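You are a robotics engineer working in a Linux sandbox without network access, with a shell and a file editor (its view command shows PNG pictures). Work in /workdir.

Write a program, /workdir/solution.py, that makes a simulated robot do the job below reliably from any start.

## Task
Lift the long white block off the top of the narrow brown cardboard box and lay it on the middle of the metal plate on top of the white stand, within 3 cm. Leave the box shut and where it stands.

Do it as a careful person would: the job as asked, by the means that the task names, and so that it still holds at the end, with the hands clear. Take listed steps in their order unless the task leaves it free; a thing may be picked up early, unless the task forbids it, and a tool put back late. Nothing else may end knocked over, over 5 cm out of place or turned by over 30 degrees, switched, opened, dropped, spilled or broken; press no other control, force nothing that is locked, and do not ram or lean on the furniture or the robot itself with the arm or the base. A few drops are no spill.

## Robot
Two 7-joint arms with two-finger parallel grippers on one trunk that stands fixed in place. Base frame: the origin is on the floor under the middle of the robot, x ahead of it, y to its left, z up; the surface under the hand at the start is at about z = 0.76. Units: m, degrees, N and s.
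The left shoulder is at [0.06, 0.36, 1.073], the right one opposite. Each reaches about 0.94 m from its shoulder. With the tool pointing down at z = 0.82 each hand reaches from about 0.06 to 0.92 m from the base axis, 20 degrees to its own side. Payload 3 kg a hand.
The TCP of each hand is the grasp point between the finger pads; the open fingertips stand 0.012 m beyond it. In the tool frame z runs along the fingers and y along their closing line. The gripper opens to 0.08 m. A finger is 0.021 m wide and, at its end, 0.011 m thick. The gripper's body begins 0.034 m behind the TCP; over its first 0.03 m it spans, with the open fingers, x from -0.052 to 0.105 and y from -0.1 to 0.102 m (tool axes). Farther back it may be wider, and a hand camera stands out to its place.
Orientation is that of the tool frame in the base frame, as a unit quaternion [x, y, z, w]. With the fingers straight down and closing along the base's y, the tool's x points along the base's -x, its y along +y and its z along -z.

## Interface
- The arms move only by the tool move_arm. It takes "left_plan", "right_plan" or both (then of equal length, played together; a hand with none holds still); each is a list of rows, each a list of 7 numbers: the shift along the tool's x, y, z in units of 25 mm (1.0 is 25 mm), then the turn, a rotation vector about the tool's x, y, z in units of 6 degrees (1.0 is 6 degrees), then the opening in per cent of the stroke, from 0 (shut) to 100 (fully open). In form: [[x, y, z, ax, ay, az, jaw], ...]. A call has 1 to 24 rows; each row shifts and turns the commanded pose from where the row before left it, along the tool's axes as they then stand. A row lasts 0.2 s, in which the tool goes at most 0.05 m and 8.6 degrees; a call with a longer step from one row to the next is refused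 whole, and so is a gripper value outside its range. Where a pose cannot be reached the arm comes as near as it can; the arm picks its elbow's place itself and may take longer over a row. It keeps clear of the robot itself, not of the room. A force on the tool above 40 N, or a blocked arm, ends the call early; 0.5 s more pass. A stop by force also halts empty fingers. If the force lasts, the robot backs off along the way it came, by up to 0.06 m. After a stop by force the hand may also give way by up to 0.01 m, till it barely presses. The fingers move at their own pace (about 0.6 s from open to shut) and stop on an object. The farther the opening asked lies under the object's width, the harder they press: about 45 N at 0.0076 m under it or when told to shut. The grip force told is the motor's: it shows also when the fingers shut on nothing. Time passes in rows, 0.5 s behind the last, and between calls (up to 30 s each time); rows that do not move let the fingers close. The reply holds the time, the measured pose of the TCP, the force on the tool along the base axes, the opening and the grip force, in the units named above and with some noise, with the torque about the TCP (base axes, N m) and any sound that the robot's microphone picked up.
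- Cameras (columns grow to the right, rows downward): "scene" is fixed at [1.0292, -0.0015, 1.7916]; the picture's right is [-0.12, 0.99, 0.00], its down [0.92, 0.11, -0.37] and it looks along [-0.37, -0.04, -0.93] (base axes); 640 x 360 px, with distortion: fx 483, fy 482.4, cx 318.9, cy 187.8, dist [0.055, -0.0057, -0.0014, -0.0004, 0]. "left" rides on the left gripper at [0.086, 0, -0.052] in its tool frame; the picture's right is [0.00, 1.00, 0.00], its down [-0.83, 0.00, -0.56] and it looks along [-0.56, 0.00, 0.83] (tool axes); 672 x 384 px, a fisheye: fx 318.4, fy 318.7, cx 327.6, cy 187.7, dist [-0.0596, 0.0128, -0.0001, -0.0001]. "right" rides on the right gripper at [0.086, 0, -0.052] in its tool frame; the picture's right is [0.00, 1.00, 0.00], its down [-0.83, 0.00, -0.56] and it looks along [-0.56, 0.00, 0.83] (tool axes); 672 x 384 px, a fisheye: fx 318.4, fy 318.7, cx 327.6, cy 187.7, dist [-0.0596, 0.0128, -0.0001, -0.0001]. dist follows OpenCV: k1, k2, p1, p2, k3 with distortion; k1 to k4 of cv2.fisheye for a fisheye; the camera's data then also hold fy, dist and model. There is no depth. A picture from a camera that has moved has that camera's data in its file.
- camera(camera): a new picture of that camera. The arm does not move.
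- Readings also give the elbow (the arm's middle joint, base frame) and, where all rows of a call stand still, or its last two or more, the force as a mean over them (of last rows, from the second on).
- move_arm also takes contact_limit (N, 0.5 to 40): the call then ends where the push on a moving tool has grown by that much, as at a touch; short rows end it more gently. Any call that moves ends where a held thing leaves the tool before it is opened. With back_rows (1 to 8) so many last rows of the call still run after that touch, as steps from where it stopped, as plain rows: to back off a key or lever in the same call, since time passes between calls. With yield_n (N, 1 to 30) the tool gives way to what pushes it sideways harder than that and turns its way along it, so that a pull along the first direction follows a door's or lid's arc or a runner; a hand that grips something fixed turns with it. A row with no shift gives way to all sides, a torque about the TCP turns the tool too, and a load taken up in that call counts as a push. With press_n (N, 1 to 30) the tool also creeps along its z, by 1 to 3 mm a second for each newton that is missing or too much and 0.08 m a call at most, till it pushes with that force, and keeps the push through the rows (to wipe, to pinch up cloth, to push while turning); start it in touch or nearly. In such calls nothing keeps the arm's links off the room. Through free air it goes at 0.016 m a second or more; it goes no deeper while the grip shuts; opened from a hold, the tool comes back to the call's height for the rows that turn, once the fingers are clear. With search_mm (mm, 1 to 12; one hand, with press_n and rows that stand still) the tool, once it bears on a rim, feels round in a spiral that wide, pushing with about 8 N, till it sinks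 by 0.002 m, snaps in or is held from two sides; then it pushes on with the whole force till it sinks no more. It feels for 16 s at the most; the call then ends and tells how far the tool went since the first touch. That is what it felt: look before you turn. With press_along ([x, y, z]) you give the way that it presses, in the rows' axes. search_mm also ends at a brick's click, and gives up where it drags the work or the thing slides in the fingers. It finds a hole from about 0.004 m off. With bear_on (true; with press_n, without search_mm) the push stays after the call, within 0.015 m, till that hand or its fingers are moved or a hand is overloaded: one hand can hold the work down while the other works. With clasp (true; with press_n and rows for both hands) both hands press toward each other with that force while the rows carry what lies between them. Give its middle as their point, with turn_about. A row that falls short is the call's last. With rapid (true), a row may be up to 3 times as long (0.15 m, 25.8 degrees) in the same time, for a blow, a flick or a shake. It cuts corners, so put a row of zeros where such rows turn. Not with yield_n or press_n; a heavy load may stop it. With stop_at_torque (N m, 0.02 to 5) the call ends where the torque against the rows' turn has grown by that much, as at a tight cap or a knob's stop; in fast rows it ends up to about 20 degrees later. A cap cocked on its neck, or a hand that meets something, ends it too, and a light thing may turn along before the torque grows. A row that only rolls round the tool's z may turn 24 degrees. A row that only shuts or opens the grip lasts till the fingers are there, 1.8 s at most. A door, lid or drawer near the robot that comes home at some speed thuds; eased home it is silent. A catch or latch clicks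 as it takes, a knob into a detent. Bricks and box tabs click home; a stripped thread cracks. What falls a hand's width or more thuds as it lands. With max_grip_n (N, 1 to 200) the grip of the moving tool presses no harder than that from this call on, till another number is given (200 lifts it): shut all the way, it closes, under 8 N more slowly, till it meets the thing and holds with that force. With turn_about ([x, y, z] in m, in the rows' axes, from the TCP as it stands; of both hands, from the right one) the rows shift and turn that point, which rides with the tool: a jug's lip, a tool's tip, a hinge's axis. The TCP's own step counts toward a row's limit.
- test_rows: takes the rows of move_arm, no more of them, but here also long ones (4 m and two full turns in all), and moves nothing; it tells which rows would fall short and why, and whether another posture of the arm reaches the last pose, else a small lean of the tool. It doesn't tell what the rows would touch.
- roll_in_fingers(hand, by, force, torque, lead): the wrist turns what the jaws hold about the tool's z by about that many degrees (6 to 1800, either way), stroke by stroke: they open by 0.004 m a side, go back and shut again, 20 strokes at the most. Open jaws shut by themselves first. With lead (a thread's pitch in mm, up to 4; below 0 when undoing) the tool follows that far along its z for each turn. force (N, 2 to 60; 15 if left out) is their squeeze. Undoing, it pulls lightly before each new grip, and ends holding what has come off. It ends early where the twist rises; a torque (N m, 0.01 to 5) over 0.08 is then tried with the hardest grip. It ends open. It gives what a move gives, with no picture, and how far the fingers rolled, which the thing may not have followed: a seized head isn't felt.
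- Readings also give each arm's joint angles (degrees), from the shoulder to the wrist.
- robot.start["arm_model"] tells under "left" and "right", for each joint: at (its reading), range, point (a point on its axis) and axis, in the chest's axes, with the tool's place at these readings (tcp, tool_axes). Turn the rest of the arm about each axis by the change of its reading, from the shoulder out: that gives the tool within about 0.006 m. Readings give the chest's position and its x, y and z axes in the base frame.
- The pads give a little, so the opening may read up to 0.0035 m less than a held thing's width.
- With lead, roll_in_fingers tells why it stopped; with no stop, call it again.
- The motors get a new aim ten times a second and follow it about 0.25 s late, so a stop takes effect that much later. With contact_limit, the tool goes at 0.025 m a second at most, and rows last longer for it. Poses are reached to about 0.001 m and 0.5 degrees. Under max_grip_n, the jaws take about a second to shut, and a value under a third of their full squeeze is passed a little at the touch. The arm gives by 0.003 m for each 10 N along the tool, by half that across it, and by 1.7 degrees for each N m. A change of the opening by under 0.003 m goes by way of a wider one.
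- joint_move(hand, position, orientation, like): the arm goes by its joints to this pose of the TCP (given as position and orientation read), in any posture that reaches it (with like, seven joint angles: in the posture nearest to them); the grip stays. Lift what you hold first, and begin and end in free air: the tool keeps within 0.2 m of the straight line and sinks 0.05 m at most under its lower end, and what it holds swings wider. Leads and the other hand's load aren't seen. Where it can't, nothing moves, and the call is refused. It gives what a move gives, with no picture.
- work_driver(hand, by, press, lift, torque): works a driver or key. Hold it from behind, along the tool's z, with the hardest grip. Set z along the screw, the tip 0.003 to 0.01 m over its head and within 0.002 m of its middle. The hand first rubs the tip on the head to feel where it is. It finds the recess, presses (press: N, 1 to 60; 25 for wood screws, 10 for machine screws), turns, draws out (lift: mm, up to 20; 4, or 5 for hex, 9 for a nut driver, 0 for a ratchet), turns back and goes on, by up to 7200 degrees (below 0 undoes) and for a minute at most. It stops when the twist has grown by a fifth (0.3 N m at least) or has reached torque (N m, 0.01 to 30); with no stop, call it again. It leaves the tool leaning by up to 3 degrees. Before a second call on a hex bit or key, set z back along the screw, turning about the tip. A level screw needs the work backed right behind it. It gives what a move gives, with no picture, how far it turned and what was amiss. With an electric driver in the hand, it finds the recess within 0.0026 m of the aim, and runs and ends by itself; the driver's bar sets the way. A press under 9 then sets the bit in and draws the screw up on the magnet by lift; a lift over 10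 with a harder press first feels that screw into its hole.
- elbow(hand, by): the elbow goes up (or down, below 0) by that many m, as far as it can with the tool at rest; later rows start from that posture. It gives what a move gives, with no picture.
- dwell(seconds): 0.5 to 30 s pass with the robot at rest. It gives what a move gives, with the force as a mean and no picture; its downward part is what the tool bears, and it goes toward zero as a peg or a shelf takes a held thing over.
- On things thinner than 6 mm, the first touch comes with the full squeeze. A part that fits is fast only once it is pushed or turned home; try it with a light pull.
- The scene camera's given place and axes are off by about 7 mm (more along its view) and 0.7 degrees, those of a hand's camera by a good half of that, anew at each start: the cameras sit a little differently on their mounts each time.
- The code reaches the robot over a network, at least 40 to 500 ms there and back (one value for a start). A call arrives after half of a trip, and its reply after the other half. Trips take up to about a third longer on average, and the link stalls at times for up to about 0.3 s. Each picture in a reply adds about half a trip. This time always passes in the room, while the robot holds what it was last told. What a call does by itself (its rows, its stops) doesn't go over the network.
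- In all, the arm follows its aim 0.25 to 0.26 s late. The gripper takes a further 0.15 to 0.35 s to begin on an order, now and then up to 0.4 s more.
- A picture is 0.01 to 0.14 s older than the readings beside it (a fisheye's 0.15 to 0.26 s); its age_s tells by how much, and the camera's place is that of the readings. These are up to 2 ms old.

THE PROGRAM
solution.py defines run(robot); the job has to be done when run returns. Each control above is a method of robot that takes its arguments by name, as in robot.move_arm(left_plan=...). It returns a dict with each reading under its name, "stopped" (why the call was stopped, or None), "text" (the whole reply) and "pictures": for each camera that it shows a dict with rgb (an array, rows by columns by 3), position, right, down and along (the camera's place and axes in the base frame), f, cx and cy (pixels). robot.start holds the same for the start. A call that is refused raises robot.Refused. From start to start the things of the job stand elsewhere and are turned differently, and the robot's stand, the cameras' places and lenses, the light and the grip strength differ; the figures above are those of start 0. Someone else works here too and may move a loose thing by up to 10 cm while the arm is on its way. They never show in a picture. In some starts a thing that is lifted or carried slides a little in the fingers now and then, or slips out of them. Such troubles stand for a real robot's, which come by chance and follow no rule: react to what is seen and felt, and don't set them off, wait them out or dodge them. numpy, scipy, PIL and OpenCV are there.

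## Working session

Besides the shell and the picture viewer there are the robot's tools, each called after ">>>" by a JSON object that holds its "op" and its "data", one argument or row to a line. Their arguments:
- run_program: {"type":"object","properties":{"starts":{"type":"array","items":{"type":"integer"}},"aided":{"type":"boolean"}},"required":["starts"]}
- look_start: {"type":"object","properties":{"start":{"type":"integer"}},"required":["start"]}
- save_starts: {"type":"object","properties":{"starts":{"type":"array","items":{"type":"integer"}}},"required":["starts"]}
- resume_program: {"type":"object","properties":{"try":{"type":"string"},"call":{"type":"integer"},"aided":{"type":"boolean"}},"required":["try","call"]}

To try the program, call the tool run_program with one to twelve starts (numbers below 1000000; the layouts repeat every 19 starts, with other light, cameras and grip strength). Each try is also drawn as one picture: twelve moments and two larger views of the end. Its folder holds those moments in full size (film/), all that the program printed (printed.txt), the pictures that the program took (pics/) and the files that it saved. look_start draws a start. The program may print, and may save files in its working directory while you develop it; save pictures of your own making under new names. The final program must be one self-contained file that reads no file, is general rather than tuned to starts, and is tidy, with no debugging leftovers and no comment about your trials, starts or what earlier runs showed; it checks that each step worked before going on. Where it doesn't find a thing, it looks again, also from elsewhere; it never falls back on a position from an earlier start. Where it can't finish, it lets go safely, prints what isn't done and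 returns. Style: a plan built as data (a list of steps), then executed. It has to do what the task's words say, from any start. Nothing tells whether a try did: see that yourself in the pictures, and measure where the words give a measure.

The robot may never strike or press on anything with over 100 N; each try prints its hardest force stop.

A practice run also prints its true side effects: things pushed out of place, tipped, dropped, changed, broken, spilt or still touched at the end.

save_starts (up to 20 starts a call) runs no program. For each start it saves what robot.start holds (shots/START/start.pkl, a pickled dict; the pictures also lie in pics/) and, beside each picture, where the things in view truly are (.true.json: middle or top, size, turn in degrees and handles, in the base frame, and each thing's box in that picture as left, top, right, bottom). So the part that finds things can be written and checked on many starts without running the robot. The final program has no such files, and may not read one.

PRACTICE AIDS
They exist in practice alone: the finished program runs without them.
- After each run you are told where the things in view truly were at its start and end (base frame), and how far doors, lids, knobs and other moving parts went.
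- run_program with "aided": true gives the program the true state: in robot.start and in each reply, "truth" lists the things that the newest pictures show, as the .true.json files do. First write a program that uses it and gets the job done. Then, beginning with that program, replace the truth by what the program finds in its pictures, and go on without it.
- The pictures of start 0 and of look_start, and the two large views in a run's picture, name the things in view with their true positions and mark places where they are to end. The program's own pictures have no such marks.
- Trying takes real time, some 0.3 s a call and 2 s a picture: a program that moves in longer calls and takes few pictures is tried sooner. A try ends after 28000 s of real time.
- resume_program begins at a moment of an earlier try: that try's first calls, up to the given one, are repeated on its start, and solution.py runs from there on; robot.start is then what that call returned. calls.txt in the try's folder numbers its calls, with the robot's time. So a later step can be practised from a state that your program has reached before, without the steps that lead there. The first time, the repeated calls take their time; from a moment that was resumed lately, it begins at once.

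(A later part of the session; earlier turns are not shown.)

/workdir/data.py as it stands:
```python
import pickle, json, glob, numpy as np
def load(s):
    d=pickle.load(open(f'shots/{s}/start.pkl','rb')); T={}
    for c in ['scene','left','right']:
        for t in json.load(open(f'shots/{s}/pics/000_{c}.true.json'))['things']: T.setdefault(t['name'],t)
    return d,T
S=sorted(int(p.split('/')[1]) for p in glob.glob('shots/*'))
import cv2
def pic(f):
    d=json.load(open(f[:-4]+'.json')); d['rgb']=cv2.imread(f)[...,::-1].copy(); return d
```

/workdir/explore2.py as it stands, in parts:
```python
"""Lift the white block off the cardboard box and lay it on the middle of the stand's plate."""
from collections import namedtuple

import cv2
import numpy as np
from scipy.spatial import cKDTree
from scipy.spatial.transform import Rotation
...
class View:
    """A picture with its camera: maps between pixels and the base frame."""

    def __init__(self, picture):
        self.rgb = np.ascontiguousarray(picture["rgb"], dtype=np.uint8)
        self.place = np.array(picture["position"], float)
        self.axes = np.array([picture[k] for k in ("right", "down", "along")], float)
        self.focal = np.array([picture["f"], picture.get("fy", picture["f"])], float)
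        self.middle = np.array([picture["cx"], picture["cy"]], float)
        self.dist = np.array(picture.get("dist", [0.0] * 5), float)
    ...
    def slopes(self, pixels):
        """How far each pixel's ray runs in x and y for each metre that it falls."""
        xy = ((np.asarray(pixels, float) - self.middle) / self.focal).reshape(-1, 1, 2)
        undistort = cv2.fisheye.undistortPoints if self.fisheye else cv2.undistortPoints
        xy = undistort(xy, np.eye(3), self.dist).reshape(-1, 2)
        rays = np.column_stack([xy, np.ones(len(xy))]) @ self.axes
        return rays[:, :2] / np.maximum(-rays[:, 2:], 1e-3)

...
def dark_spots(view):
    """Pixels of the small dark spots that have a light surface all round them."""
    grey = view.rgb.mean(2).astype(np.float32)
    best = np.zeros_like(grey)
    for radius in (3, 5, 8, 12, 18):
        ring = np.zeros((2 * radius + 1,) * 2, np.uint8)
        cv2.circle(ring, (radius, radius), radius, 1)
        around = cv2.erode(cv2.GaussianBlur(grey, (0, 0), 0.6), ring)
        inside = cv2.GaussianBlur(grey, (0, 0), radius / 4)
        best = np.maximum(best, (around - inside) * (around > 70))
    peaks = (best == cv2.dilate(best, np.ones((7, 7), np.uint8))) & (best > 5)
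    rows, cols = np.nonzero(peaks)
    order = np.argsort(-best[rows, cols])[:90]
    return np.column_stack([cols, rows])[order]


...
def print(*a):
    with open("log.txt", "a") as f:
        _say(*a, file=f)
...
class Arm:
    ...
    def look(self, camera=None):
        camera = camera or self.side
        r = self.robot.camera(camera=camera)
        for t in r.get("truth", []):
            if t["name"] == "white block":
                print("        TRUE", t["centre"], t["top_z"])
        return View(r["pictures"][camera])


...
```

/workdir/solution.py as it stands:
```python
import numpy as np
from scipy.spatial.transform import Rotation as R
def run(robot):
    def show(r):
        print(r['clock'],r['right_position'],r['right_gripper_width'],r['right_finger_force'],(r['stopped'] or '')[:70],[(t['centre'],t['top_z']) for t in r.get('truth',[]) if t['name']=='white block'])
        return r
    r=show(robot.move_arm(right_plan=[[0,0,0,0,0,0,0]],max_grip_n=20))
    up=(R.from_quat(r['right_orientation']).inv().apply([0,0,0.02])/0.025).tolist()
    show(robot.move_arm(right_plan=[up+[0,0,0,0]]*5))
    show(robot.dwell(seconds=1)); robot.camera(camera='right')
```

View /workdir/z.png

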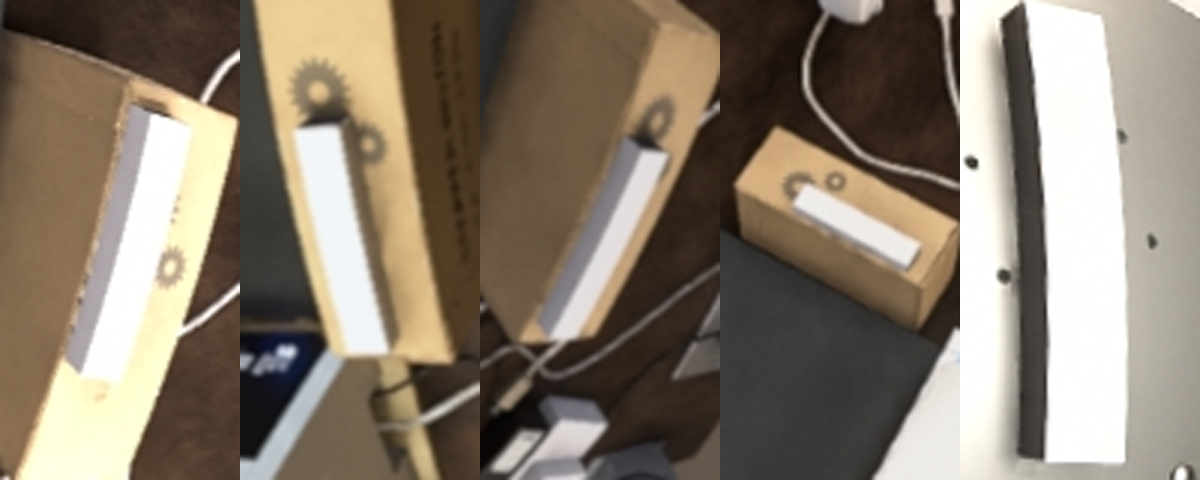

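```bash
cd /workdir; cat > main.py <<'E'
"""Lift the white block off the cardboard box and lay it on the middle of the stand's plate.

The plate is near the end of the arm's reach, so the hand leans forward with its camera on
top, where it looks straight down. The block is soft and is held lightly.
Lengths are in m and angles in degrees; a heading is a direction in the floor's plane.
"""
from collections import namedtuple

import cv2
import numpy as np
from scipy.spatial import cKDTree
from scipy.spatial.transform import Rotation

UP = np.array([0.0, 0.0, 1.0])
TABLE_Z = 0.76

# The shapes of the things. The plate's marks are given from its middle, as x + iy.
LENGTH, WIDTH, THICKNESS = 0.117, 0.024, 0.016
LID_SIZE = (0.196, 0.071)
STAND_SIZE, STAND_AHEAD = (0.30, 0.25), 0.053
SCREWS = [0.060 + 0.058j, -0.051 - 0.058j, 0.060 - 0.058j, -0.051 + 0.058j]
HOLES = [0.0096 + 0.0305 * np.exp(1j * np.radians(a)) for a in range(30, 360, 60)]

# The robot.
LEAN = 33.0         # of the fingers from the vertical
REACH = 0.898       # from the shoulder to the TCP at that lean, with a little to spare
TIP_DROP = 0.0158   # from the TCP down to the fingers' lowest edge at that lean
AJAR, OPEN = 68, 100
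GRIP_N, TOUCH_N = 8, 2.5

GOOD_ENOUGH, ALLOWED = 0.018, 0.03
MAX_SETBACKS = 10

Seen = namedtuple("Seen", "middle heading size score")  # a level rectangle: a thing's top
Grip = namedtuple("Grip", "point heading")
Step = namedtuple("Step", "name action again")


class Setback(Exception):
    """A step did not have its effect."""


# ---------------------------------------------------------------- geometry

def axes_of(heading):
    c, s = np.cos(np.radians(heading)), np.sin(np.radians(heading))
    return np.array([c, s, 0.0]), np.array([-s, c, 0.0])


def wrapped(angle):
    return (angle + 180) % 360 - 180


def apart(a, b):
    """The distance between two points as seen from above."""
    return float(np.linalg.norm((a - b)[:2]))


def at_height(point, z):
    return np.array([point[0], point[1], z])


def patch(middle, heading, along, across):
    u, v = axes_of(heading)
    return middle + np.asarray(along)[:, None, None] * u + np.asarray(across)[None, :, None] * v


def over(thing, points, margin=0.0):
    """Which points lie in the thing's outline as seen from above."""
    local = (points - thing.middle) @ np.transpose(axes_of(thing.heading))
    return np.all(np.abs(local) < np.array(thing.size) / 2 + margin, axis=-1)


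def orientation(heading, lean):
    return Rotation.from_euler("ZYX", [heading, -lean, 180], degrees=True)


def grid(xs, ys, zs):
    return np.stack(np.meshgrid(xs, ys, zs), -1).reshape(-1, 3)


# Points on the half-open fingers, the gripper's body and its camera, in the tool's axes.
HAND_POINTS = np.vstack([
    grid([-0.0105, 0.0105], [-0.039, -0.027, 0.027, 0.039], [0.012]),
    grid([-0.015, 0.015], [-0.06, 0.06], [-0.015]),
    grid(np.linspace(-0.052, 0.035, 8), np.linspace(-0.102, 0.102, 15), [-0.034, -0.07, -0.11]),
    grid(np.linspace(0.035, 0.105, 8), np.linspace(-0.03, 0.03, 5), [-0.034, -0.07]),
])


# ---------------------------------------------------------------- seeing

class View:
    """A picture with its camera: maps between pixels and the base frame."""

    def __init__(self, picture):
        self.rgb = np.ascontiguousarray(picture["rgb"], dtype=np.uint8)
        self.levels = self.rgb.astype(np.float32)
        self.place = np.array(picture["position"], float)
        self.axes = np.array([picture[k] for k in ("right", "down", "along")], float)
        self.focal = np.array([picture["f"], picture.get("fy", picture["f"])], float)
        self.centre = np.array([picture["cx"], picture["cy"]], float)
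        self.dist = np.array(picture.get("dist", np.zeros(5)), float)
        self.fisheye = picture.get("model") == "fisheye"

    def pixels(self, points):
        v = (points - self.place) @ self.axes.T
        if self.fisheye:
            r = np.hypot(v[..., 0], v[..., 1]) + 1e-12
            angle = np.arctan2(r, v[..., 2])
            bent = angle * np.polyval([*self.dist[3::-1], 1.0], angle ** 2)
            xy = v[..., :2] * (bent / r)[..., None]
        else:
            k1, k2, p1, p2, k3 = self.dist
            x, y = (np.clip(v[..., i] / np.maximum(v[..., 2], 1e-6), -1.5, 1.5) for i in (0, 1))
            r2 = x * x + y * y
            gain = np.polyval([k3, k2, k1, 1.0], r2)
            xy = np.stack([x * gain + 2 * p1 * x * y + p2 * (r2 + 2 * x * x),
                           y * gain + 2 * p2 * x * y + p1 * (r2 + 2 * y * y)], -1)
        return xy * self.focal + self.centre

    def slopes(self, pixels):
        """How far each pixel's ray runs in x and y for each metre that it falls."""
        xy = ((np.asarray(pixels, float) - self.centre) / self.focal).reshape(-1, 1, 2)
        undistort = cv2.fisheye.undistortPoints if self.fisheye else cv2.undistortPoints
        xy = undistort(xy, np.eye(3), self.dist).reshape(-1, 2)
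        rays = np.column_stack([xy, np.ones(len(xy))]) @ self.axes
        return rays[:, :2] / np.maximum(-rays[:, 2:], 1e-3)

    def point(self, slope, depth):
        return self.place + depth * np.array([slope[0], slope[1], -1.0])

    def colours(self, points):
        return cv2.remap(self.levels, self.pixels(points).astype(np.float32), None, cv2.INTER_LINEAR)


def dark_spots(view):
    """Pixels of the small dark spots that have a light surface all round them."""
    grey = view.levels.mean(2)
    contrast = np.zeros_like(grey)
    for radius in (3, 5, 8, 12, 18):
        ring = cv2.circle(np.zeros((2 * radius + 1,) * 2, np.uint8), (radius, radius), radius, 1)
        around = cv2.erode(cv2.GaussianBlur(grey, (0, 0), 0.6), ring)
        inside = cv2.GaussianBlur(grey, (0, 0), radius / 4)
        contrast = np.maximum(contrast, (around - inside) * (around > 70))
    rows, cols = np.nonzero((contrast == cv2.dilate(contrast, np.ones((7, 7)))) & (contrast > 5))
    return np.column_stack([cols, rows])[np.argsort(-contrast[rows, cols])[:90]]


def plate_in(view):
    """The plate, known by its four screws and its ring of holes; None if it isn't seen."""
    pixels = dark_spots(view)
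    if len(pixels) < 6:
        return None
    slopes = view.slopes(pixels)
    spots, tree, marks = slopes @ [1, 1j], cKDTree(slopes), np.array(SCREWS + HOLES)
    first, second = np.nonzero(~np.eye(len(spots), dtype=bool))
    best, plate = 5.5, None
    for a, b in (SCREWS[:2], SCREWS[2:]):
        gain = (spots[first] - spots[second]) / (a - b)
        height = view.place[2] - 1 / (np.abs(gain) + 1e-9) - TABLE_Z
        likely = (height > 0.06) & (height < 0.28)
        if not likely.any():
            continue
        gain = gain[likely, None]
        expected = spots[first[likely], None] + gain * (marks - a)
        miss, nearest = tree.query(np.stack([expected.real, expected.imag], -1))
        miss /= 0.004 * np.abs(gain) + 1 / view.focal[0]
        scores = np.clip(1 - miss ** 2, 0, None).sum(1)
        k = scores.argmax()
        if scores[k] > best:
            best, hit = scores[k], miss[k] < 1
            scale, origin = np.polyfit(marks[hit], spots[nearest[k][hit]], 1)
            middle = view.point([origin.real, origin.imag], 1 / abs(scale))
            plate = Seen(middle, np.degrees(np.angle(scale)), (0.18, 0.18), best)
    return plate


def light_outlines(view):
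    """The outlines, in pixels, of what is whiter than each of many thresholds, leads left out."""
    white = cv2.GaussianBlur(view.rgb.min(2), (0, 0), 0.7)
    lead = int(np.clip(0.003 * view.focal[0] / (view.place[2] - TABLE_Z), 2, 6)) * 2 + 1
    white = cv2.morphologyEx(white, cv2.MORPH_OPEN, np.ones((lead, lead), np.uint8))
    for threshold in range(60, 255, 8):
        mask = (white > threshold).astype(np.uint8)
        for outline in cv2.findContours(mask, cv2.RETR_LIST, cv2.CHAIN_APPROX_NONE)[0]:
            if len(outline) > 60 and cv2.contourArea(outline, True) < 0:
                yield outline[:, 0]


def is_white(view, bar):
    strip = view.colours(patch(bar.middle, bar.heading, np.linspace(-0.045, 0.045, 30), [-0.003, 0.003]))
    colour = np.median(strip.reshape(-1, 3), 0)
    return colour.max() > 130 and colour.min() > 0.7 * colour.max() and strip.min(-1).std() < 15


def white_bars(view):
    """White blobs of the block's shape. Its length gives their height; the score is how
    many thresholds show them."""
    pixel, groups = 1 / view.focal[0], []
    for outline in light_outlines(view):
        slopes = view.slopes(outline).astype(np.float32)
        slope, (long, short), heading = cv2.minAreaRect(slopes)
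        if long < short:
            long, short, heading = short, long, heading + 90
        depth = LENGTH / (long + pixel)
        bar = Seen(view.point(slope, depth), heading, (LENGTH, short * depth), 1)
        if (0.012 < bar.size[1] < 0.042 and -0.05 < bar.middle[2] - TABLE_Z < 0.26
                and cv2.contourArea(slopes) > 0.8 * long * short):
            for place, group in groups:
                if np.linalg.norm(np.subtract(slope, place)) < 0.15 * long:
                    group.append(bar)
                    break
            else:
                groups.append((slope, [bar]))
    bars = [group[len(group) // 2]._replace(score=len(group)) for _, group in groups]
    return [bar for bar in bars if bar.score >= 2 and is_white(view, bar)]


def rectangle_in(view, near, size, span, step):
    """The best outline of that size on the level of near and within span of it. It is found
    by its edges alone, so also white on white."""
    half_l, half_w, n = (round(x / step) for x in (size[0] / 2, size[1] / 2, span))
    along, across = (np.arange(-n - half - 4, n + half + 5) * step for half in (half_l, half_w))
    beyond = np.hypot(*np.mgrid[-n:n + 1, -n:n + 1]) > n

    def edges(image, dx, dy):
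        change = cv2.Sobel(cv2.blur(image, (1, 7) if dx else (7, 1)), -1, dx, dy)
        change = np.linalg.norm(change, axis=2)
        return change / (change + 48)

    def shifted(image, i, j):
        return image[half_l + 4 + i:, half_w + 4 + j:][:2 * n + 1, :2 * n + 1]

    best = Seen(near, 0.0, size, -np.inf)
    for heading in np.arange(-90, 90, 3.0):
        image = view.colours(patch(near, heading, along, across))
        side, end = edges(image, 1, 0), edges(image, 0, 1)
        sides = cv2.dilate(cv2.blur(side, (1, 2 * half_l - 8)), np.ones((1, 2)))
        ends = cv2.dilate(cv2.blur(end, (2 * half_w - 8, 1)), np.ones((3, 1)))
        clutter = cv2.blur(np.maximum(side, end), (2 * half_w - 9, 2 * half_l - 9))
        rim = (shifted(sides, 0, half_w) * shifted(sides, 0, -half_w)
               * shifted(ends, half_l, 0) * shifted(ends, -half_l, 0))
        score = np.abs(rim) ** 0.25 - shifted(clutter, 0, 0) - beyond
        i, j = np.unravel_index(score.argmax(), score.shape)
        if score[i, j] > best.score:
            u, v = axes_of(heading)
            best = Seen(near + step * ((i - n) * u + (j - n) * v), heading, size, float(score[i, j]))
    return best


def held_end(view, tcp, heading, width):
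    """The far end of the held block's top, from the TCP (ahead, left, up); None if it isn't
    seen. The block's width gives its distance from the camera."""
    u, v = axes_of(heading)
    seed, ends = tuple(view.pixels(tcp + 0.02 * u).tolist()), []
    for outline in light_outlines(view):
        if cv2.pointPolygonTest(outline, seed, False) > 0:
            slopes = view.slopes(outline)
            ahead, left = slopes @ u[:2], slopes @ v[:2]
            tip = left[ahead > ahead.max() - 0.08]
            slope = ahead.max() * u + (tip.max() + tip.min()) / 2 * v
            end = view.point(slope, width / (np.ptp(tip) + 1 / view.focal[0])) - tcp
            if abs(end[2]) < 0.045 and abs(end @ v) < 0.025:
                ends.append([end @ u, end @ v, end[2]])
    return np.median(ends, 0) if len(ends) >= 2 else None


# ---------------------------------------------------------------- moving

class Arm:
    """One arm. Its heading is counted on past a full turn, as the wrist has to turn."""

    def __init__(self, robot, side):
        self.robot, self.side = robot, side
        self.sign = 1 if side == "left" else -1
        self.shoulder = np.array([0.06, 0.36 * self.sign, 1.073])
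        self.heading, self.jaw = 180.0 * self.sign, OPEN
        self.note(robot.start)

    def note(self, reply):
        self.position = np.array(reply[self.side + "_position"], float)
        self.turned = Rotation.from_quat(reply[self.side + "_orientation"])
        self.opening = float(reply[self.side + "_gripper_width"])
        self.stopped = reply["stopped"]
        x, y, z = self.turned.apply([1, 0, 0])
        self.heading += wrapped(np.degrees(np.arctan2(y, x)) - self.heading)
        self.lean = np.degrees(np.arcsin(z))

    def outward(self, point):
        """The heading from the shoulder to the point."""
        x, y, _ = point - self.shoulder
        return np.degrees(np.arctan2(y, x))

    def rows(self, targets, heading, lean, step, turn):
        """Rows along straight lines through the targets; the hand turns on the first."""
        rows, start, turned = [], self.position, self.turned
        angles, goal = np.array([self.heading, self.lean]), np.array([heading, lean])
        for target in targets:
            n = int(np.ceil(max(np.linalg.norm(target - start) / step, np.abs(goal - angles).sum() / turn, 1)))
            for k in range(1, n + 1):
                after = orientation(*(angles + (goal - angles) * k / n))
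                shift = turned.inv().apply((target - start) / n) / 0.025
                twist = (turned.inv() * after).as_rotvec(degrees=True) / 6
                rows.append([*shift.tolist(), *twist.tolist(), self.jaw])
                turned = after
            start, angles = target, goal
        return rows

    def can_reach(self, targets, heading):
        rows = self.rows(targets, heading, LEAN, step=0.15, turn=30)
        return "every row is in reach" in self.robot.test_rows(**{self.side + "_plan": rows})["text"]

    def play(self, rows, **options):
        """Runs the rows; false if something stopped them."""
        for i in range(0, len(rows), 24):
            self.note(self.robot.move_arm(**{self.side + "_plan": rows[i:i + 24]}, **options))
            if self.stopped:
                return False
        return True

    def go(self, *targets, heading=None, lean=LEAN, step=0.04):
        """Moves through free air and checks that the hand has arrived."""
        heading = self.heading if heading is None else heading
        if not self.play(self.rows(targets, heading, lean, step, turn=7)):
            raise Setback(self.stopped)
        if np.linalg.norm(self.position - targets[-1]) > 0.012 or abs(self.heading - heading) > 6:
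            raise Setback("the hand fell short of its aim")

    def feel_down(self, z, force=TOUCH_N):
        """Sinks slowly toward that height; true if something ended it on the way."""
        rows = self.rows([at_height(self.position, z)], self.heading, LEAN, step=0.004, turn=7)
        return not self.play(rows, contact_limit=force)

    def set_jaws(self, opening):
        self.jaw = opening
        self.play([[0, 0, 0, 0, 0, 0, opening]], max_grip_n=GRIP_N)

    def holds(self):
        return self.jaw == 0 and 0.009 < self.opening < 0.032

    def look(self, camera=None):
        camera = camera or self.side
        return View(self.robot.camera(camera=camera)["pictures"][camera])


# ---------------------------------------------------------------- the job

class Job:
    """The steps, and what has been learnt of the room so far."""

    def __init__(self, robot):
        self.robot = robot
        self.arms = [Arm(robot, "right"), Arm(robot, "left")]
        self.arm = self.arms[0]
        self.ready = False          # whether the working arm has been turned to its work
        self.plate = self.block = self.lid = None
        self.first_seen = None      # the block's place on the box
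        self.mistaken = []          # places where a close look showed no block
        self.z_error = None         # the hand camera's error in height, learnt by touch
        self.grip = None
        self.held = None            # the block's middle from the TCP (ahead, left)
        self.sag = 0.0
        self.regrips = 0

    # What is known of the room.

    def plate_z(self):
        return self.plate.middle[2] - (self.z_error or 0.0)

    def stand(self):
        middle = self.plate.middle + STAND_AHEAD * axes_of(self.plate.heading)[0]
        return Seen(middle, self.plate.heading, STAND_SIZE, self.plate.score)

    def on_plate(self):
        return over(self.plate, self.block.middle) and self.block.middle[2] > self.plate.middle[2]

    def safe_z(self):
        """A height at which the empty hand passes over everything."""
        return self.plate_z() + 0.08 if self.plate else TABLE_Z + 0.36

    def lowest_z(self, point, heading):
        """How low the TCP may go there before the hand meets a thing that stands over the block."""
        hand = orientation(heading, LEAN).apply(HAND_POINTS)
        z = TABLE_Z
        for thing in (self.stand(), self.lid):
            if thing and thing.middle[2] > self.block.middle[2]:
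                inside = over(thing, point + hand, margin=0.006)
                if inside.any():
                    z = max(z, thing.middle[2] + 0.006 - hand[inside, 2].min())
        return z

    # Getting about and looking.

    def get_ready(self, arm):
        """Takes the other hand aside and turns this one's camera to the front."""
        if self.ready and arm is self.arm:
            return
        if self.ready:
            self.arm.go(at_height(self.arm.position, TABLE_Z + 0.40))
        idle = self.arms[arm is self.arms[0]]
        idle.go(np.array([0.42, 0.46 * idle.sign, TABLE_Z + 0.44]), lean=0)
        self.arm = arm
        arm.go(np.array([0.56, 0.24 * arm.sign, TABLE_Z + 0.39]), heading=0, lean=0)
        self.ready = True

    def route(self, target):
        """Up, across and down, as far as these are needed."""
        here, z = self.arm.position, self.safe_z()
        up = [at_height(here, z)] if here[2] < z - 0.01 else []
        across = [at_height(target, z)] if target[2] < z - 0.01 else []
        return up, across + [target]

    def travel(self, target, heading):
        up, onward = self.route(target)
        if up:
            self.arm.go(*up)
        self.arm.go(*onward, heading=heading)

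    def view_of(self, point, z):
        """A picture from straight over the point with the TCP at z; None if out of reach."""
        self.get_ready(self.arm)
        heading = self.arm.outward(point)
        target = at_height(point, z) - 0.05 * axes_of(heading)[0]
        if not self.arm.can_reach([target], heading):
            return None
        self.travel(target, heading)
        return self.arm.look()

    def views(self, spots):
        """Pictures from the fixed camera and from over the spots, then from all over the table."""
        yield self.arm.look("scene")
        table = [(np.array([x, y, 0.0]), TABLE_Z + 0.38) for x in (0.62, 0.82) for y in (0, -0.22, 0.22)]
        for point, z in spots + table:
            view = self.view_of(point, z)
            if view:
                yield view
                yield self.arm.look("scene")

    def beside_plate(self):
        """Spots from which the plate doesn't glare."""
        u, v = axes_of(self.arm.outward(self.plate.middle))
        return [(self.plate.middle - 0.04 * u + side * 0.13 * v, self.plate_z() + 0.13)
                for side in (self.arm.sign, -self.arm.sign)]

    def block_on_plate(self, view):
        if not view.fisheye or apart(view.place, self.plate.middle) > 0.2:
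            return None
        block = rectangle_in(view, self.plate.middle + THICKNESS * UP, (LENGTH, WIDTH), 0.085, 0.001)
        return block if block.score > 0.55 and is_white(view, block) else None

    def block_in(self, view, near=None, within=0.35):
        """The likeliest block in the picture, leaving out the stand's own white edges."""
        stand, bars = self.stand(), []
        for bar in white_bars(view):
            ray = bar.middle - view.place
            at_top = view.place + ray * (stand.middle[2] - view.place[2]) / ray[2]
            if (not over(stand, np.array([bar.middle, at_top]), margin=0.005).any()
                    and all(apart(bar.middle, place) > 0.03 for place in self.mistaken)):
                bars.append(bar)
        if near is None:
            bars = [bar for bar in bars if bar.middle[2] > TABLE_Z + 0.05 and bar.score >= 3]
        else:
            bars = [bar for bar in bars if apart(bar.middle, near) < within]
        if bars:
            return max(bars, key=lambda bar: bar.score)
        return self.block_on_plate(view) if self.grip else None

    def measure_lid(self):
        for z in (TABLE_Z + 0.36, TABLE_Z + 0.43):
            view = self.view_of(self.first_seen, z)
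            lid = view and rectangle_in(view, self.first_seen - THICKNESS * UP, LID_SIZE, 0.12, 0.002)
            if lid and lid.score > 0.3:
                return lid
        raise Setback("the box isn't seen")

    def choose_grip(self):
        """As near the block's middle as the reach to the plate and the things about it allow."""
        arm, block = self.arm, self.block
        outward = arm.outward(block.middle)
        headings = [h for h in block.heading % 180 + 180 * np.arange(-3, 3) if -70 < (h - outward) * arm.sign < 290]
        headings.sort(key=lambda h: abs(wrapped(h - outward)) + 0.2 * abs(h - arm.heading))
        least = float(np.clip(apart(arm.shoulder, self.plate.middle) - REACH, 0, 0.045))
        for heading in headings:
            for back in np.linspace(least, 0.046, 5):
                point = block.middle - back * axes_of(heading)[0]
                if (self.lowest_z(point, heading) < point[2]
                        and arm.can_reach([at_height(point, self.safe_z()), point], heading)):
                    return Grip(point, heading)
        raise Setback("the hand can't get at the block where it lies")

    def set_down(self, z):
        """Lowers the block till it rests, with the TCP at about z, and lets go of it."""
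        arm = self.arm
        for force in (TOUCH_N, 1.6 * TOUCH_N, 2.4 * TOUCH_N):
            touched = arm.feel_down(z - 0.025, force)
            if not arm.holds():
                raise Setback("the block slipped out")
            if not touched:
                raise Setback("there is nothing under the block")
            if arm.position[2] < z + 0.005:
                break
        arm.set_jaws(AJAR)
        if arm.opening < 0.04:
            raise Setback("the fingers did not open")
        arm.go(arm.position + 0.04 * UP, step=0.02)

    def empty_hand(self):
        """Lays a block that is still held back where it was taken from."""
        arm = self.arm
        if arm.jaw == 0:
            arm.note(self.robot.dwell(seconds=0.5))
        if arm.holds():
            z = max(arm.position[2], self.grip.point[2] + 0.01)
            arm.go(at_height(self.grip.point, z), heading=self.grip.heading, step=0.025)
            self.set_down(self.grip.point[2])
        if arm.jaw == 0:
            arm.set_jaws(AJAR)

    # The steps.

    def find_plate(self):
        for views in (map(View, self.robot.start["pictures"].values()), self.views([])):
            for view in views:
                self.plate = plate_in(view)
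                if self.plate:
                    return
        raise Setback("the plate isn't seen")

    def choose_arm(self):
        self.get_ready(min(self.arms, key=lambda arm: apart(arm.shoulder, self.plate.middle)))

    def measure_plate(self):
        outward = axes_of(self.arm.outward(self.plate.middle))[0]
        for back, height in ((0.015, 0.14), (0.06, 0.12), (0.04, 0.19)):
            view = self.view_of(self.plate.middle - back * outward, self.plate_z() + height)
            plate = view and plate_in(view)
            if plate:
                self.plate = plate
                return
        raise Setback("the plate isn't seen from near by")

    def find_block(self):
        self.empty_hand()
        near, spots = None, []
        if self.block:
            near = self.arm.position if self.grip else self.block.middle
            spots = [(near, self.safe_z() + 0.08)] + self.beside_plate()
        for view in self.views(spots):
            block = self.block_in(view, near)
            if block:
                self.block = block
                if self.first_seen is None:
                    self.first_seen = block.middle
                return
        self.mistaken = []
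        raise Setback("the block isn't seen")

    def measure_block(self):
        """Looks at the block from high over it; the box is measured if it may be in the way."""
        if self.on_plate():
            return
        for z in (self.safe_z() + 0.01, self.safe_z() + 0.09):
            view = self.view_of(self.block.middle, z)
            block = view and self.block_in(view, self.block.middle, within=0.15)
            if block:
                self.block = block
                if block.middle[2] < self.first_seen[2] - 0.055:
                    self.lid = self.measure_lid()
                elif not self.on_plate():
                    self.first_seen = block.middle
                return
        self.mistaken.append(self.block.middle)
        raise Setback("the block isn't where it seemed to be")

    def reach_block(self):
        """Looks once more from just over the block, then sinks till the fingertips touch."""
        arm = self.arm
        for _ in range(3):
            grip = self.choose_grip()
            hover = self.block.middle - 0.028 * axes_of(grip.heading)[0] + 0.055 * UP
            hover[2] = max(hover[2], self.lowest_z(hover, grip.heading))
            arm.jaw = AJAR
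            if apart(arm.position, hover) < 0.03 and abs(arm.heading - grip.heading) < 10:
                arm.go(hover, heading=grip.heading)
            else:
                self.travel(hover, grip.heading)
            block = self.block_in(arm.look(), self.block.middle, within=0.12)
            if not block and not self.on_plate():
                raise Setback("the block isn't there any more")
            before, self.block = self.block, block or self.block
            if apart(before.middle, self.block.middle) < 0.012:
                break
        grip = self.choose_grip()
        arm.go(at_height(grip.point, hover[2] - 0.005), heading=grip.heading)
        top = self.block.middle[2] - (self.z_error or 0.0)
        if not arm.feel_down(top - 0.032):
            raise Setback("the fingers found nothing for the block to lie on")
        if arm.position[2] > top + (0.022 if self.z_error is None else 0.009):
            raise Setback("the hand met something over the block")
        touch = arm.position[2]
        arm.go(at_height(grip.point, touch + 0.0015))
        self.grip = Grip(arm.position, grip.heading)

    def grip_block(self):
        arm = self.arm
        arm.set_jaws(0)
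        if not arm.holds():
            arm.set_jaws(AJAR)
            raise Setback("the fingers shut on no block")
        if self.z_error is None:
            self.z_error = self.block.middle[2] - (self.grip.point[2] - 0.0015 - TIP_DROP + THICKNESS)

    def lift_block(self):
        """Lifts the block over the plate's level and sees how it sits in the fingers."""
        arm, block = self.arm, self.block
        arm.go(at_height(arm.position, self.plate_z() + TIP_DROP + 0.032), step=0.02)
        if not arm.holds():
            raise Setback("the block slipped out")
        flat = block.size[1] > (WIDTH + THICKNESS) / 2
        end = held_end(arm.look(), arm.position, arm.heading, WIDTH if flat else THICKNESS)
        planned = block.middle - self.grip.point
        self.held, self.sag = np.array(axes_of(arm.heading)) @ planned, 0.0
        if end is not None:
            rise = end[2] - planned[2]
            self.held, self.sag = np.array([np.hypot(end[0], rise) - LENGTH / 2, end[1]]), abs(rise)
        beyond_reach = apart(arm.shoulder, self.plate.middle) - self.held[0] - REACH
        if (self.sag > 0.014 or beyond_reach > 0.012) and self.regrips < 2:
            self.regrips += 1
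            raise Setback("the block has shifted in the fingers")

    def carry_block(self):
        arm = self.arm
        heading = arm.outward(self.plate.middle)
        u, v = axes_of(heading)
        back = max(self.held[0], apart(arm.shoulder, self.plate.middle) - REACH - 0.004)
        aim = self.plate.middle - back * u - self.held[1] * v
        if self.sag > 0.008:
            arm.go(arm.position + self.sag * UP, step=0.02)
        arm.go(at_height(aim, arm.position[2]), heading=heading, step=0.025)
        if not arm.holds():
            raise Setback("the block slipped out")

    def lay_block(self):
        self.set_down(self.plate_z() + TIP_DROP + 0.0015)

    def check_block(self):
        """Measures how far from the plate's middle the block lies."""
        self.arm.jaw = OPEN
        for point, z in self.beside_plate() + [(self.plate.middle, self.plate_z() + 0.12)]:
            view = self.view_of(point, z)
            block = view and self.block_on_plate(view)
            if block:
                self.block = block
                miss = apart(block.middle, self.plate.middle)
                if miss > (GOOD_ENOUGH if self.regrips < 4 else ALLOWED):
                    self.regrips += 1
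                    raise Setback(f"the block lies {miss * 100:.1f} cm off the plate's middle")
                print(f"The block lies {miss * 100:.1f} cm from the plate's middle.")
                return
        raise Setback("the block isn't seen on the plate")

    def withdraw(self):
        arm = self.arm
        if self.ready:
            self.travel(np.array([0.62, 0.24 * arm.sign, TABLE_Z + 0.39]), 0)

    def give_up(self):
        for action in (self.empty_hand, self.withdraw):
            try:
                action()
            except (Setback, self.robot.Refused) as why:
                print(f"While clearing the hand: {why}.")


# Each step names the one to go back to if it fails.
PLAN = [
    Step("find the plate", Job.find_plate, again="find the plate"),
    Step("choose an arm", Job.choose_arm, again="choose an arm"),
    Step("measure the plate", Job.measure_plate, again="find the plate"),
    Step("find the block", Job.find_block, again="find the block"),
    Step("measure the block", Job.measure_block, again="find the block"),
    Step("reach the block", Job.reach_block, again="find the block"),
    Step("grip the block", Job.grip_block, again="find the block"),
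    Step("lift the block", Job.lift_block, again="find the block"),
    Step("carry the block", Job.carry_block, again="find the block"),
    Step("lay the block on the plate", Job.lay_block, again="find the block"),
    Step("check where it lies", Job.check_block, again="find the block"),
    Step("withdraw", Job.withdraw, again="withdraw"),
]


def run(robot):
    job, names = Job(robot), [step.name for step in PLAN]
    at = setbacks = 0
    while at < len(PLAN):
        step = PLAN[at]
        try:
            step.action(job)
            at += 1
        except (Setback, robot.Refused) as why:
            print(f"Could not {step.name}: {why}.")
            setbacks += 1
            if setbacks > MAX_SETBACKS:
                job.give_up()
                print("Not done: " + ", ".join(names[at:]) + ".")
                return
            at = names.index(step.again)
    print("Done.")
E
cat > devtail.py <<'E'


# ---- dev logging
def _log(*a):
    with open("log.txt", "a") as f:
        f.write(" ".join(str(x) for x in a) + "\n")
np.set_printoptions(precision=4, suppress=True, legacy="1.25")
class _Spy:
    def __init__(s, r): s.r = r; s.start = r.start; s.Refused = r.Refused
    def __getattr__(s, n):
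        def f(**k):
            r = getattr(s.r, n)(**k)
            tr = [(t["centre"], t["top_z"]) for t in r.get("truth", []) if t["name"] == "white block"]
            side = "left" if "left_plan" in k else "right"
            if n == "move_arm":
                _log("   mv", r["clock"], side[0], r[side + "_position"], r[side + "_gripper_width"], r[side + "_finger_force"], (r["stopped"] or "")[:75], tr)
            elif n == "test_rows":
                if "every row" not in r["text"]: _log("   test", r["text"][:200])
            else: _log("   " + n, k, tr)
            return r
        return f
def _wrap(st):
    def act(job):
        _log(st.name)
        try: st.action(job)
        except Exception as e: _log("  !!", repr(e)); raise
        finally:
            if st.name.startswith(("find the b", "measure the b", "reach", "check")): _log("  ->", job.block, job.lid or "")
            if st.name.endswith("the plate") and "lay" not in st.name: _log("  ->", job.plate)
            if st.name.startswith("lift"): _log("  -> held", job.held, "sag %.4f" % job.sag, "zerr", job.z_error)
    return st._replace(action=act)
PLAN[:] = [_wrap(s) for s in PLAN]
_run = run
def run(robot): _run(_Spy(robot))
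E
cat main.py devtail.py > solution.py
cat > t6.py <<'E'
import main as X
from data import *
bad=0
for s in S:
    d,T=load(s); B=np.array(T['white block']['centre'])+[0,0,.008]; P=np.array(T['mounting plate']['top'])
    class R: start=d
    j=X.Job(R); j.find_plate(); o=[]
    for c in d['pictures']:
        b=j.block_in(X.View(d['pictures'][c])); o.append(None if b is None else round(X.apart(b.middle,B)*1000))
    if X.apart(j.plate.middle,P)>0.025 or any(x is None or x>25 for x in o): print(s,X.apart(j.plate.middle,P),list(d['pictures']),o)
for s in [4,5,6,7,8,9,10,12,13,14]:
    fs=sorted(glob.glob(f'runs/007_start{s}/pics/*right.png')); j.plate=X.plate_in(X.View(pic(fs[1])))
    r=[j.block_on_plate(X.View(pic(f))) for f in [fs[1]]+fs[-3:]]
    v=X.View(pic(fs[6])); tcp=v.place-X.orientation(-2,30).apply([0.086,0,-0.052])
    b=j.block_in(X.View(pic(fs[2])))
    l=X.rectangle_in(X.View(pic(fs[2])),b.middle-[0,0,.016],X.LID_SIZE,0.12,0.002)
    print(s,[x and round(x.score,2) for x in r],X.held_end(v,tcp,-2,0.024),round(b.size[1],4),round(b.middle[2]-.891,4),l.middle.round(3),l.heading,round(l.score,2))
E
python3 t6.py
```

```text
15 0.011803305051235046 ['scene', 'right', 'left'] [9, None, None]
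4 [None, None, None, None] [0.08191072 0.00642179 0.0218698 ] 0.024 0.0068 [0.653 0.004 0.882] -3.0 0.58
5 [None, 0.68, 0.82, 0.83] [0.07795372 0.00294495 0.00135231] 0.0235 -0.0001 [0.657 0.013 0.875] -3.0 0.47
6 [None, 0.59, 0.85, 0.85] [ 0.07443466 -0.00212378  0.01741265] 0.0238 0.0044 [0.652 0.011 0.879] -3.0 0.56
7 [None, None, 0.85, 0.86] [ 0.07789816 -0.00061369  0.00372821] 0.0242 0.0015 [0.657 0.059 0.876] -3.0 0.4
8 [None, None, 0.82, 0.84] [ 0.08077919 -0.003193   -0.00083738] 0.0238 -0.0 [0.656 0.102 0.875] -3.0 0.52
9 [None, 0.67, 0.83, 0.83] [ 0.0797071  -0.00198577 -0.00685047] 0.0244 -0.0043 [0.652 0.003 0.871] -3.0 0.47
10 [None, None, None, None] [0.06513946 0.00568723 0.02205657] 0.0243 0.0089 [0.657 0.008 0.884] -3.0 0.54
12 [None, 0.71, 0.83, 0.84] [ 0.08064843 -0.00106459  0.01445344] 0.0242 0.0073 [0.655 0.004 0.882] -3.0 0.46
13 [None, None, 0.76, 0.86] [ 0.07316011 -0.00085739  0.01932731] 0.0241 0.0058 [0.655 0.157 0.881] -3.0 0.57
14 [None, 0.66, 0.82, 0.86] [ 0.08061514 -0.0006864   0.00091258] 0.0241 0.0014 [0.7   0.057 0.876] -3.0 0.52
```

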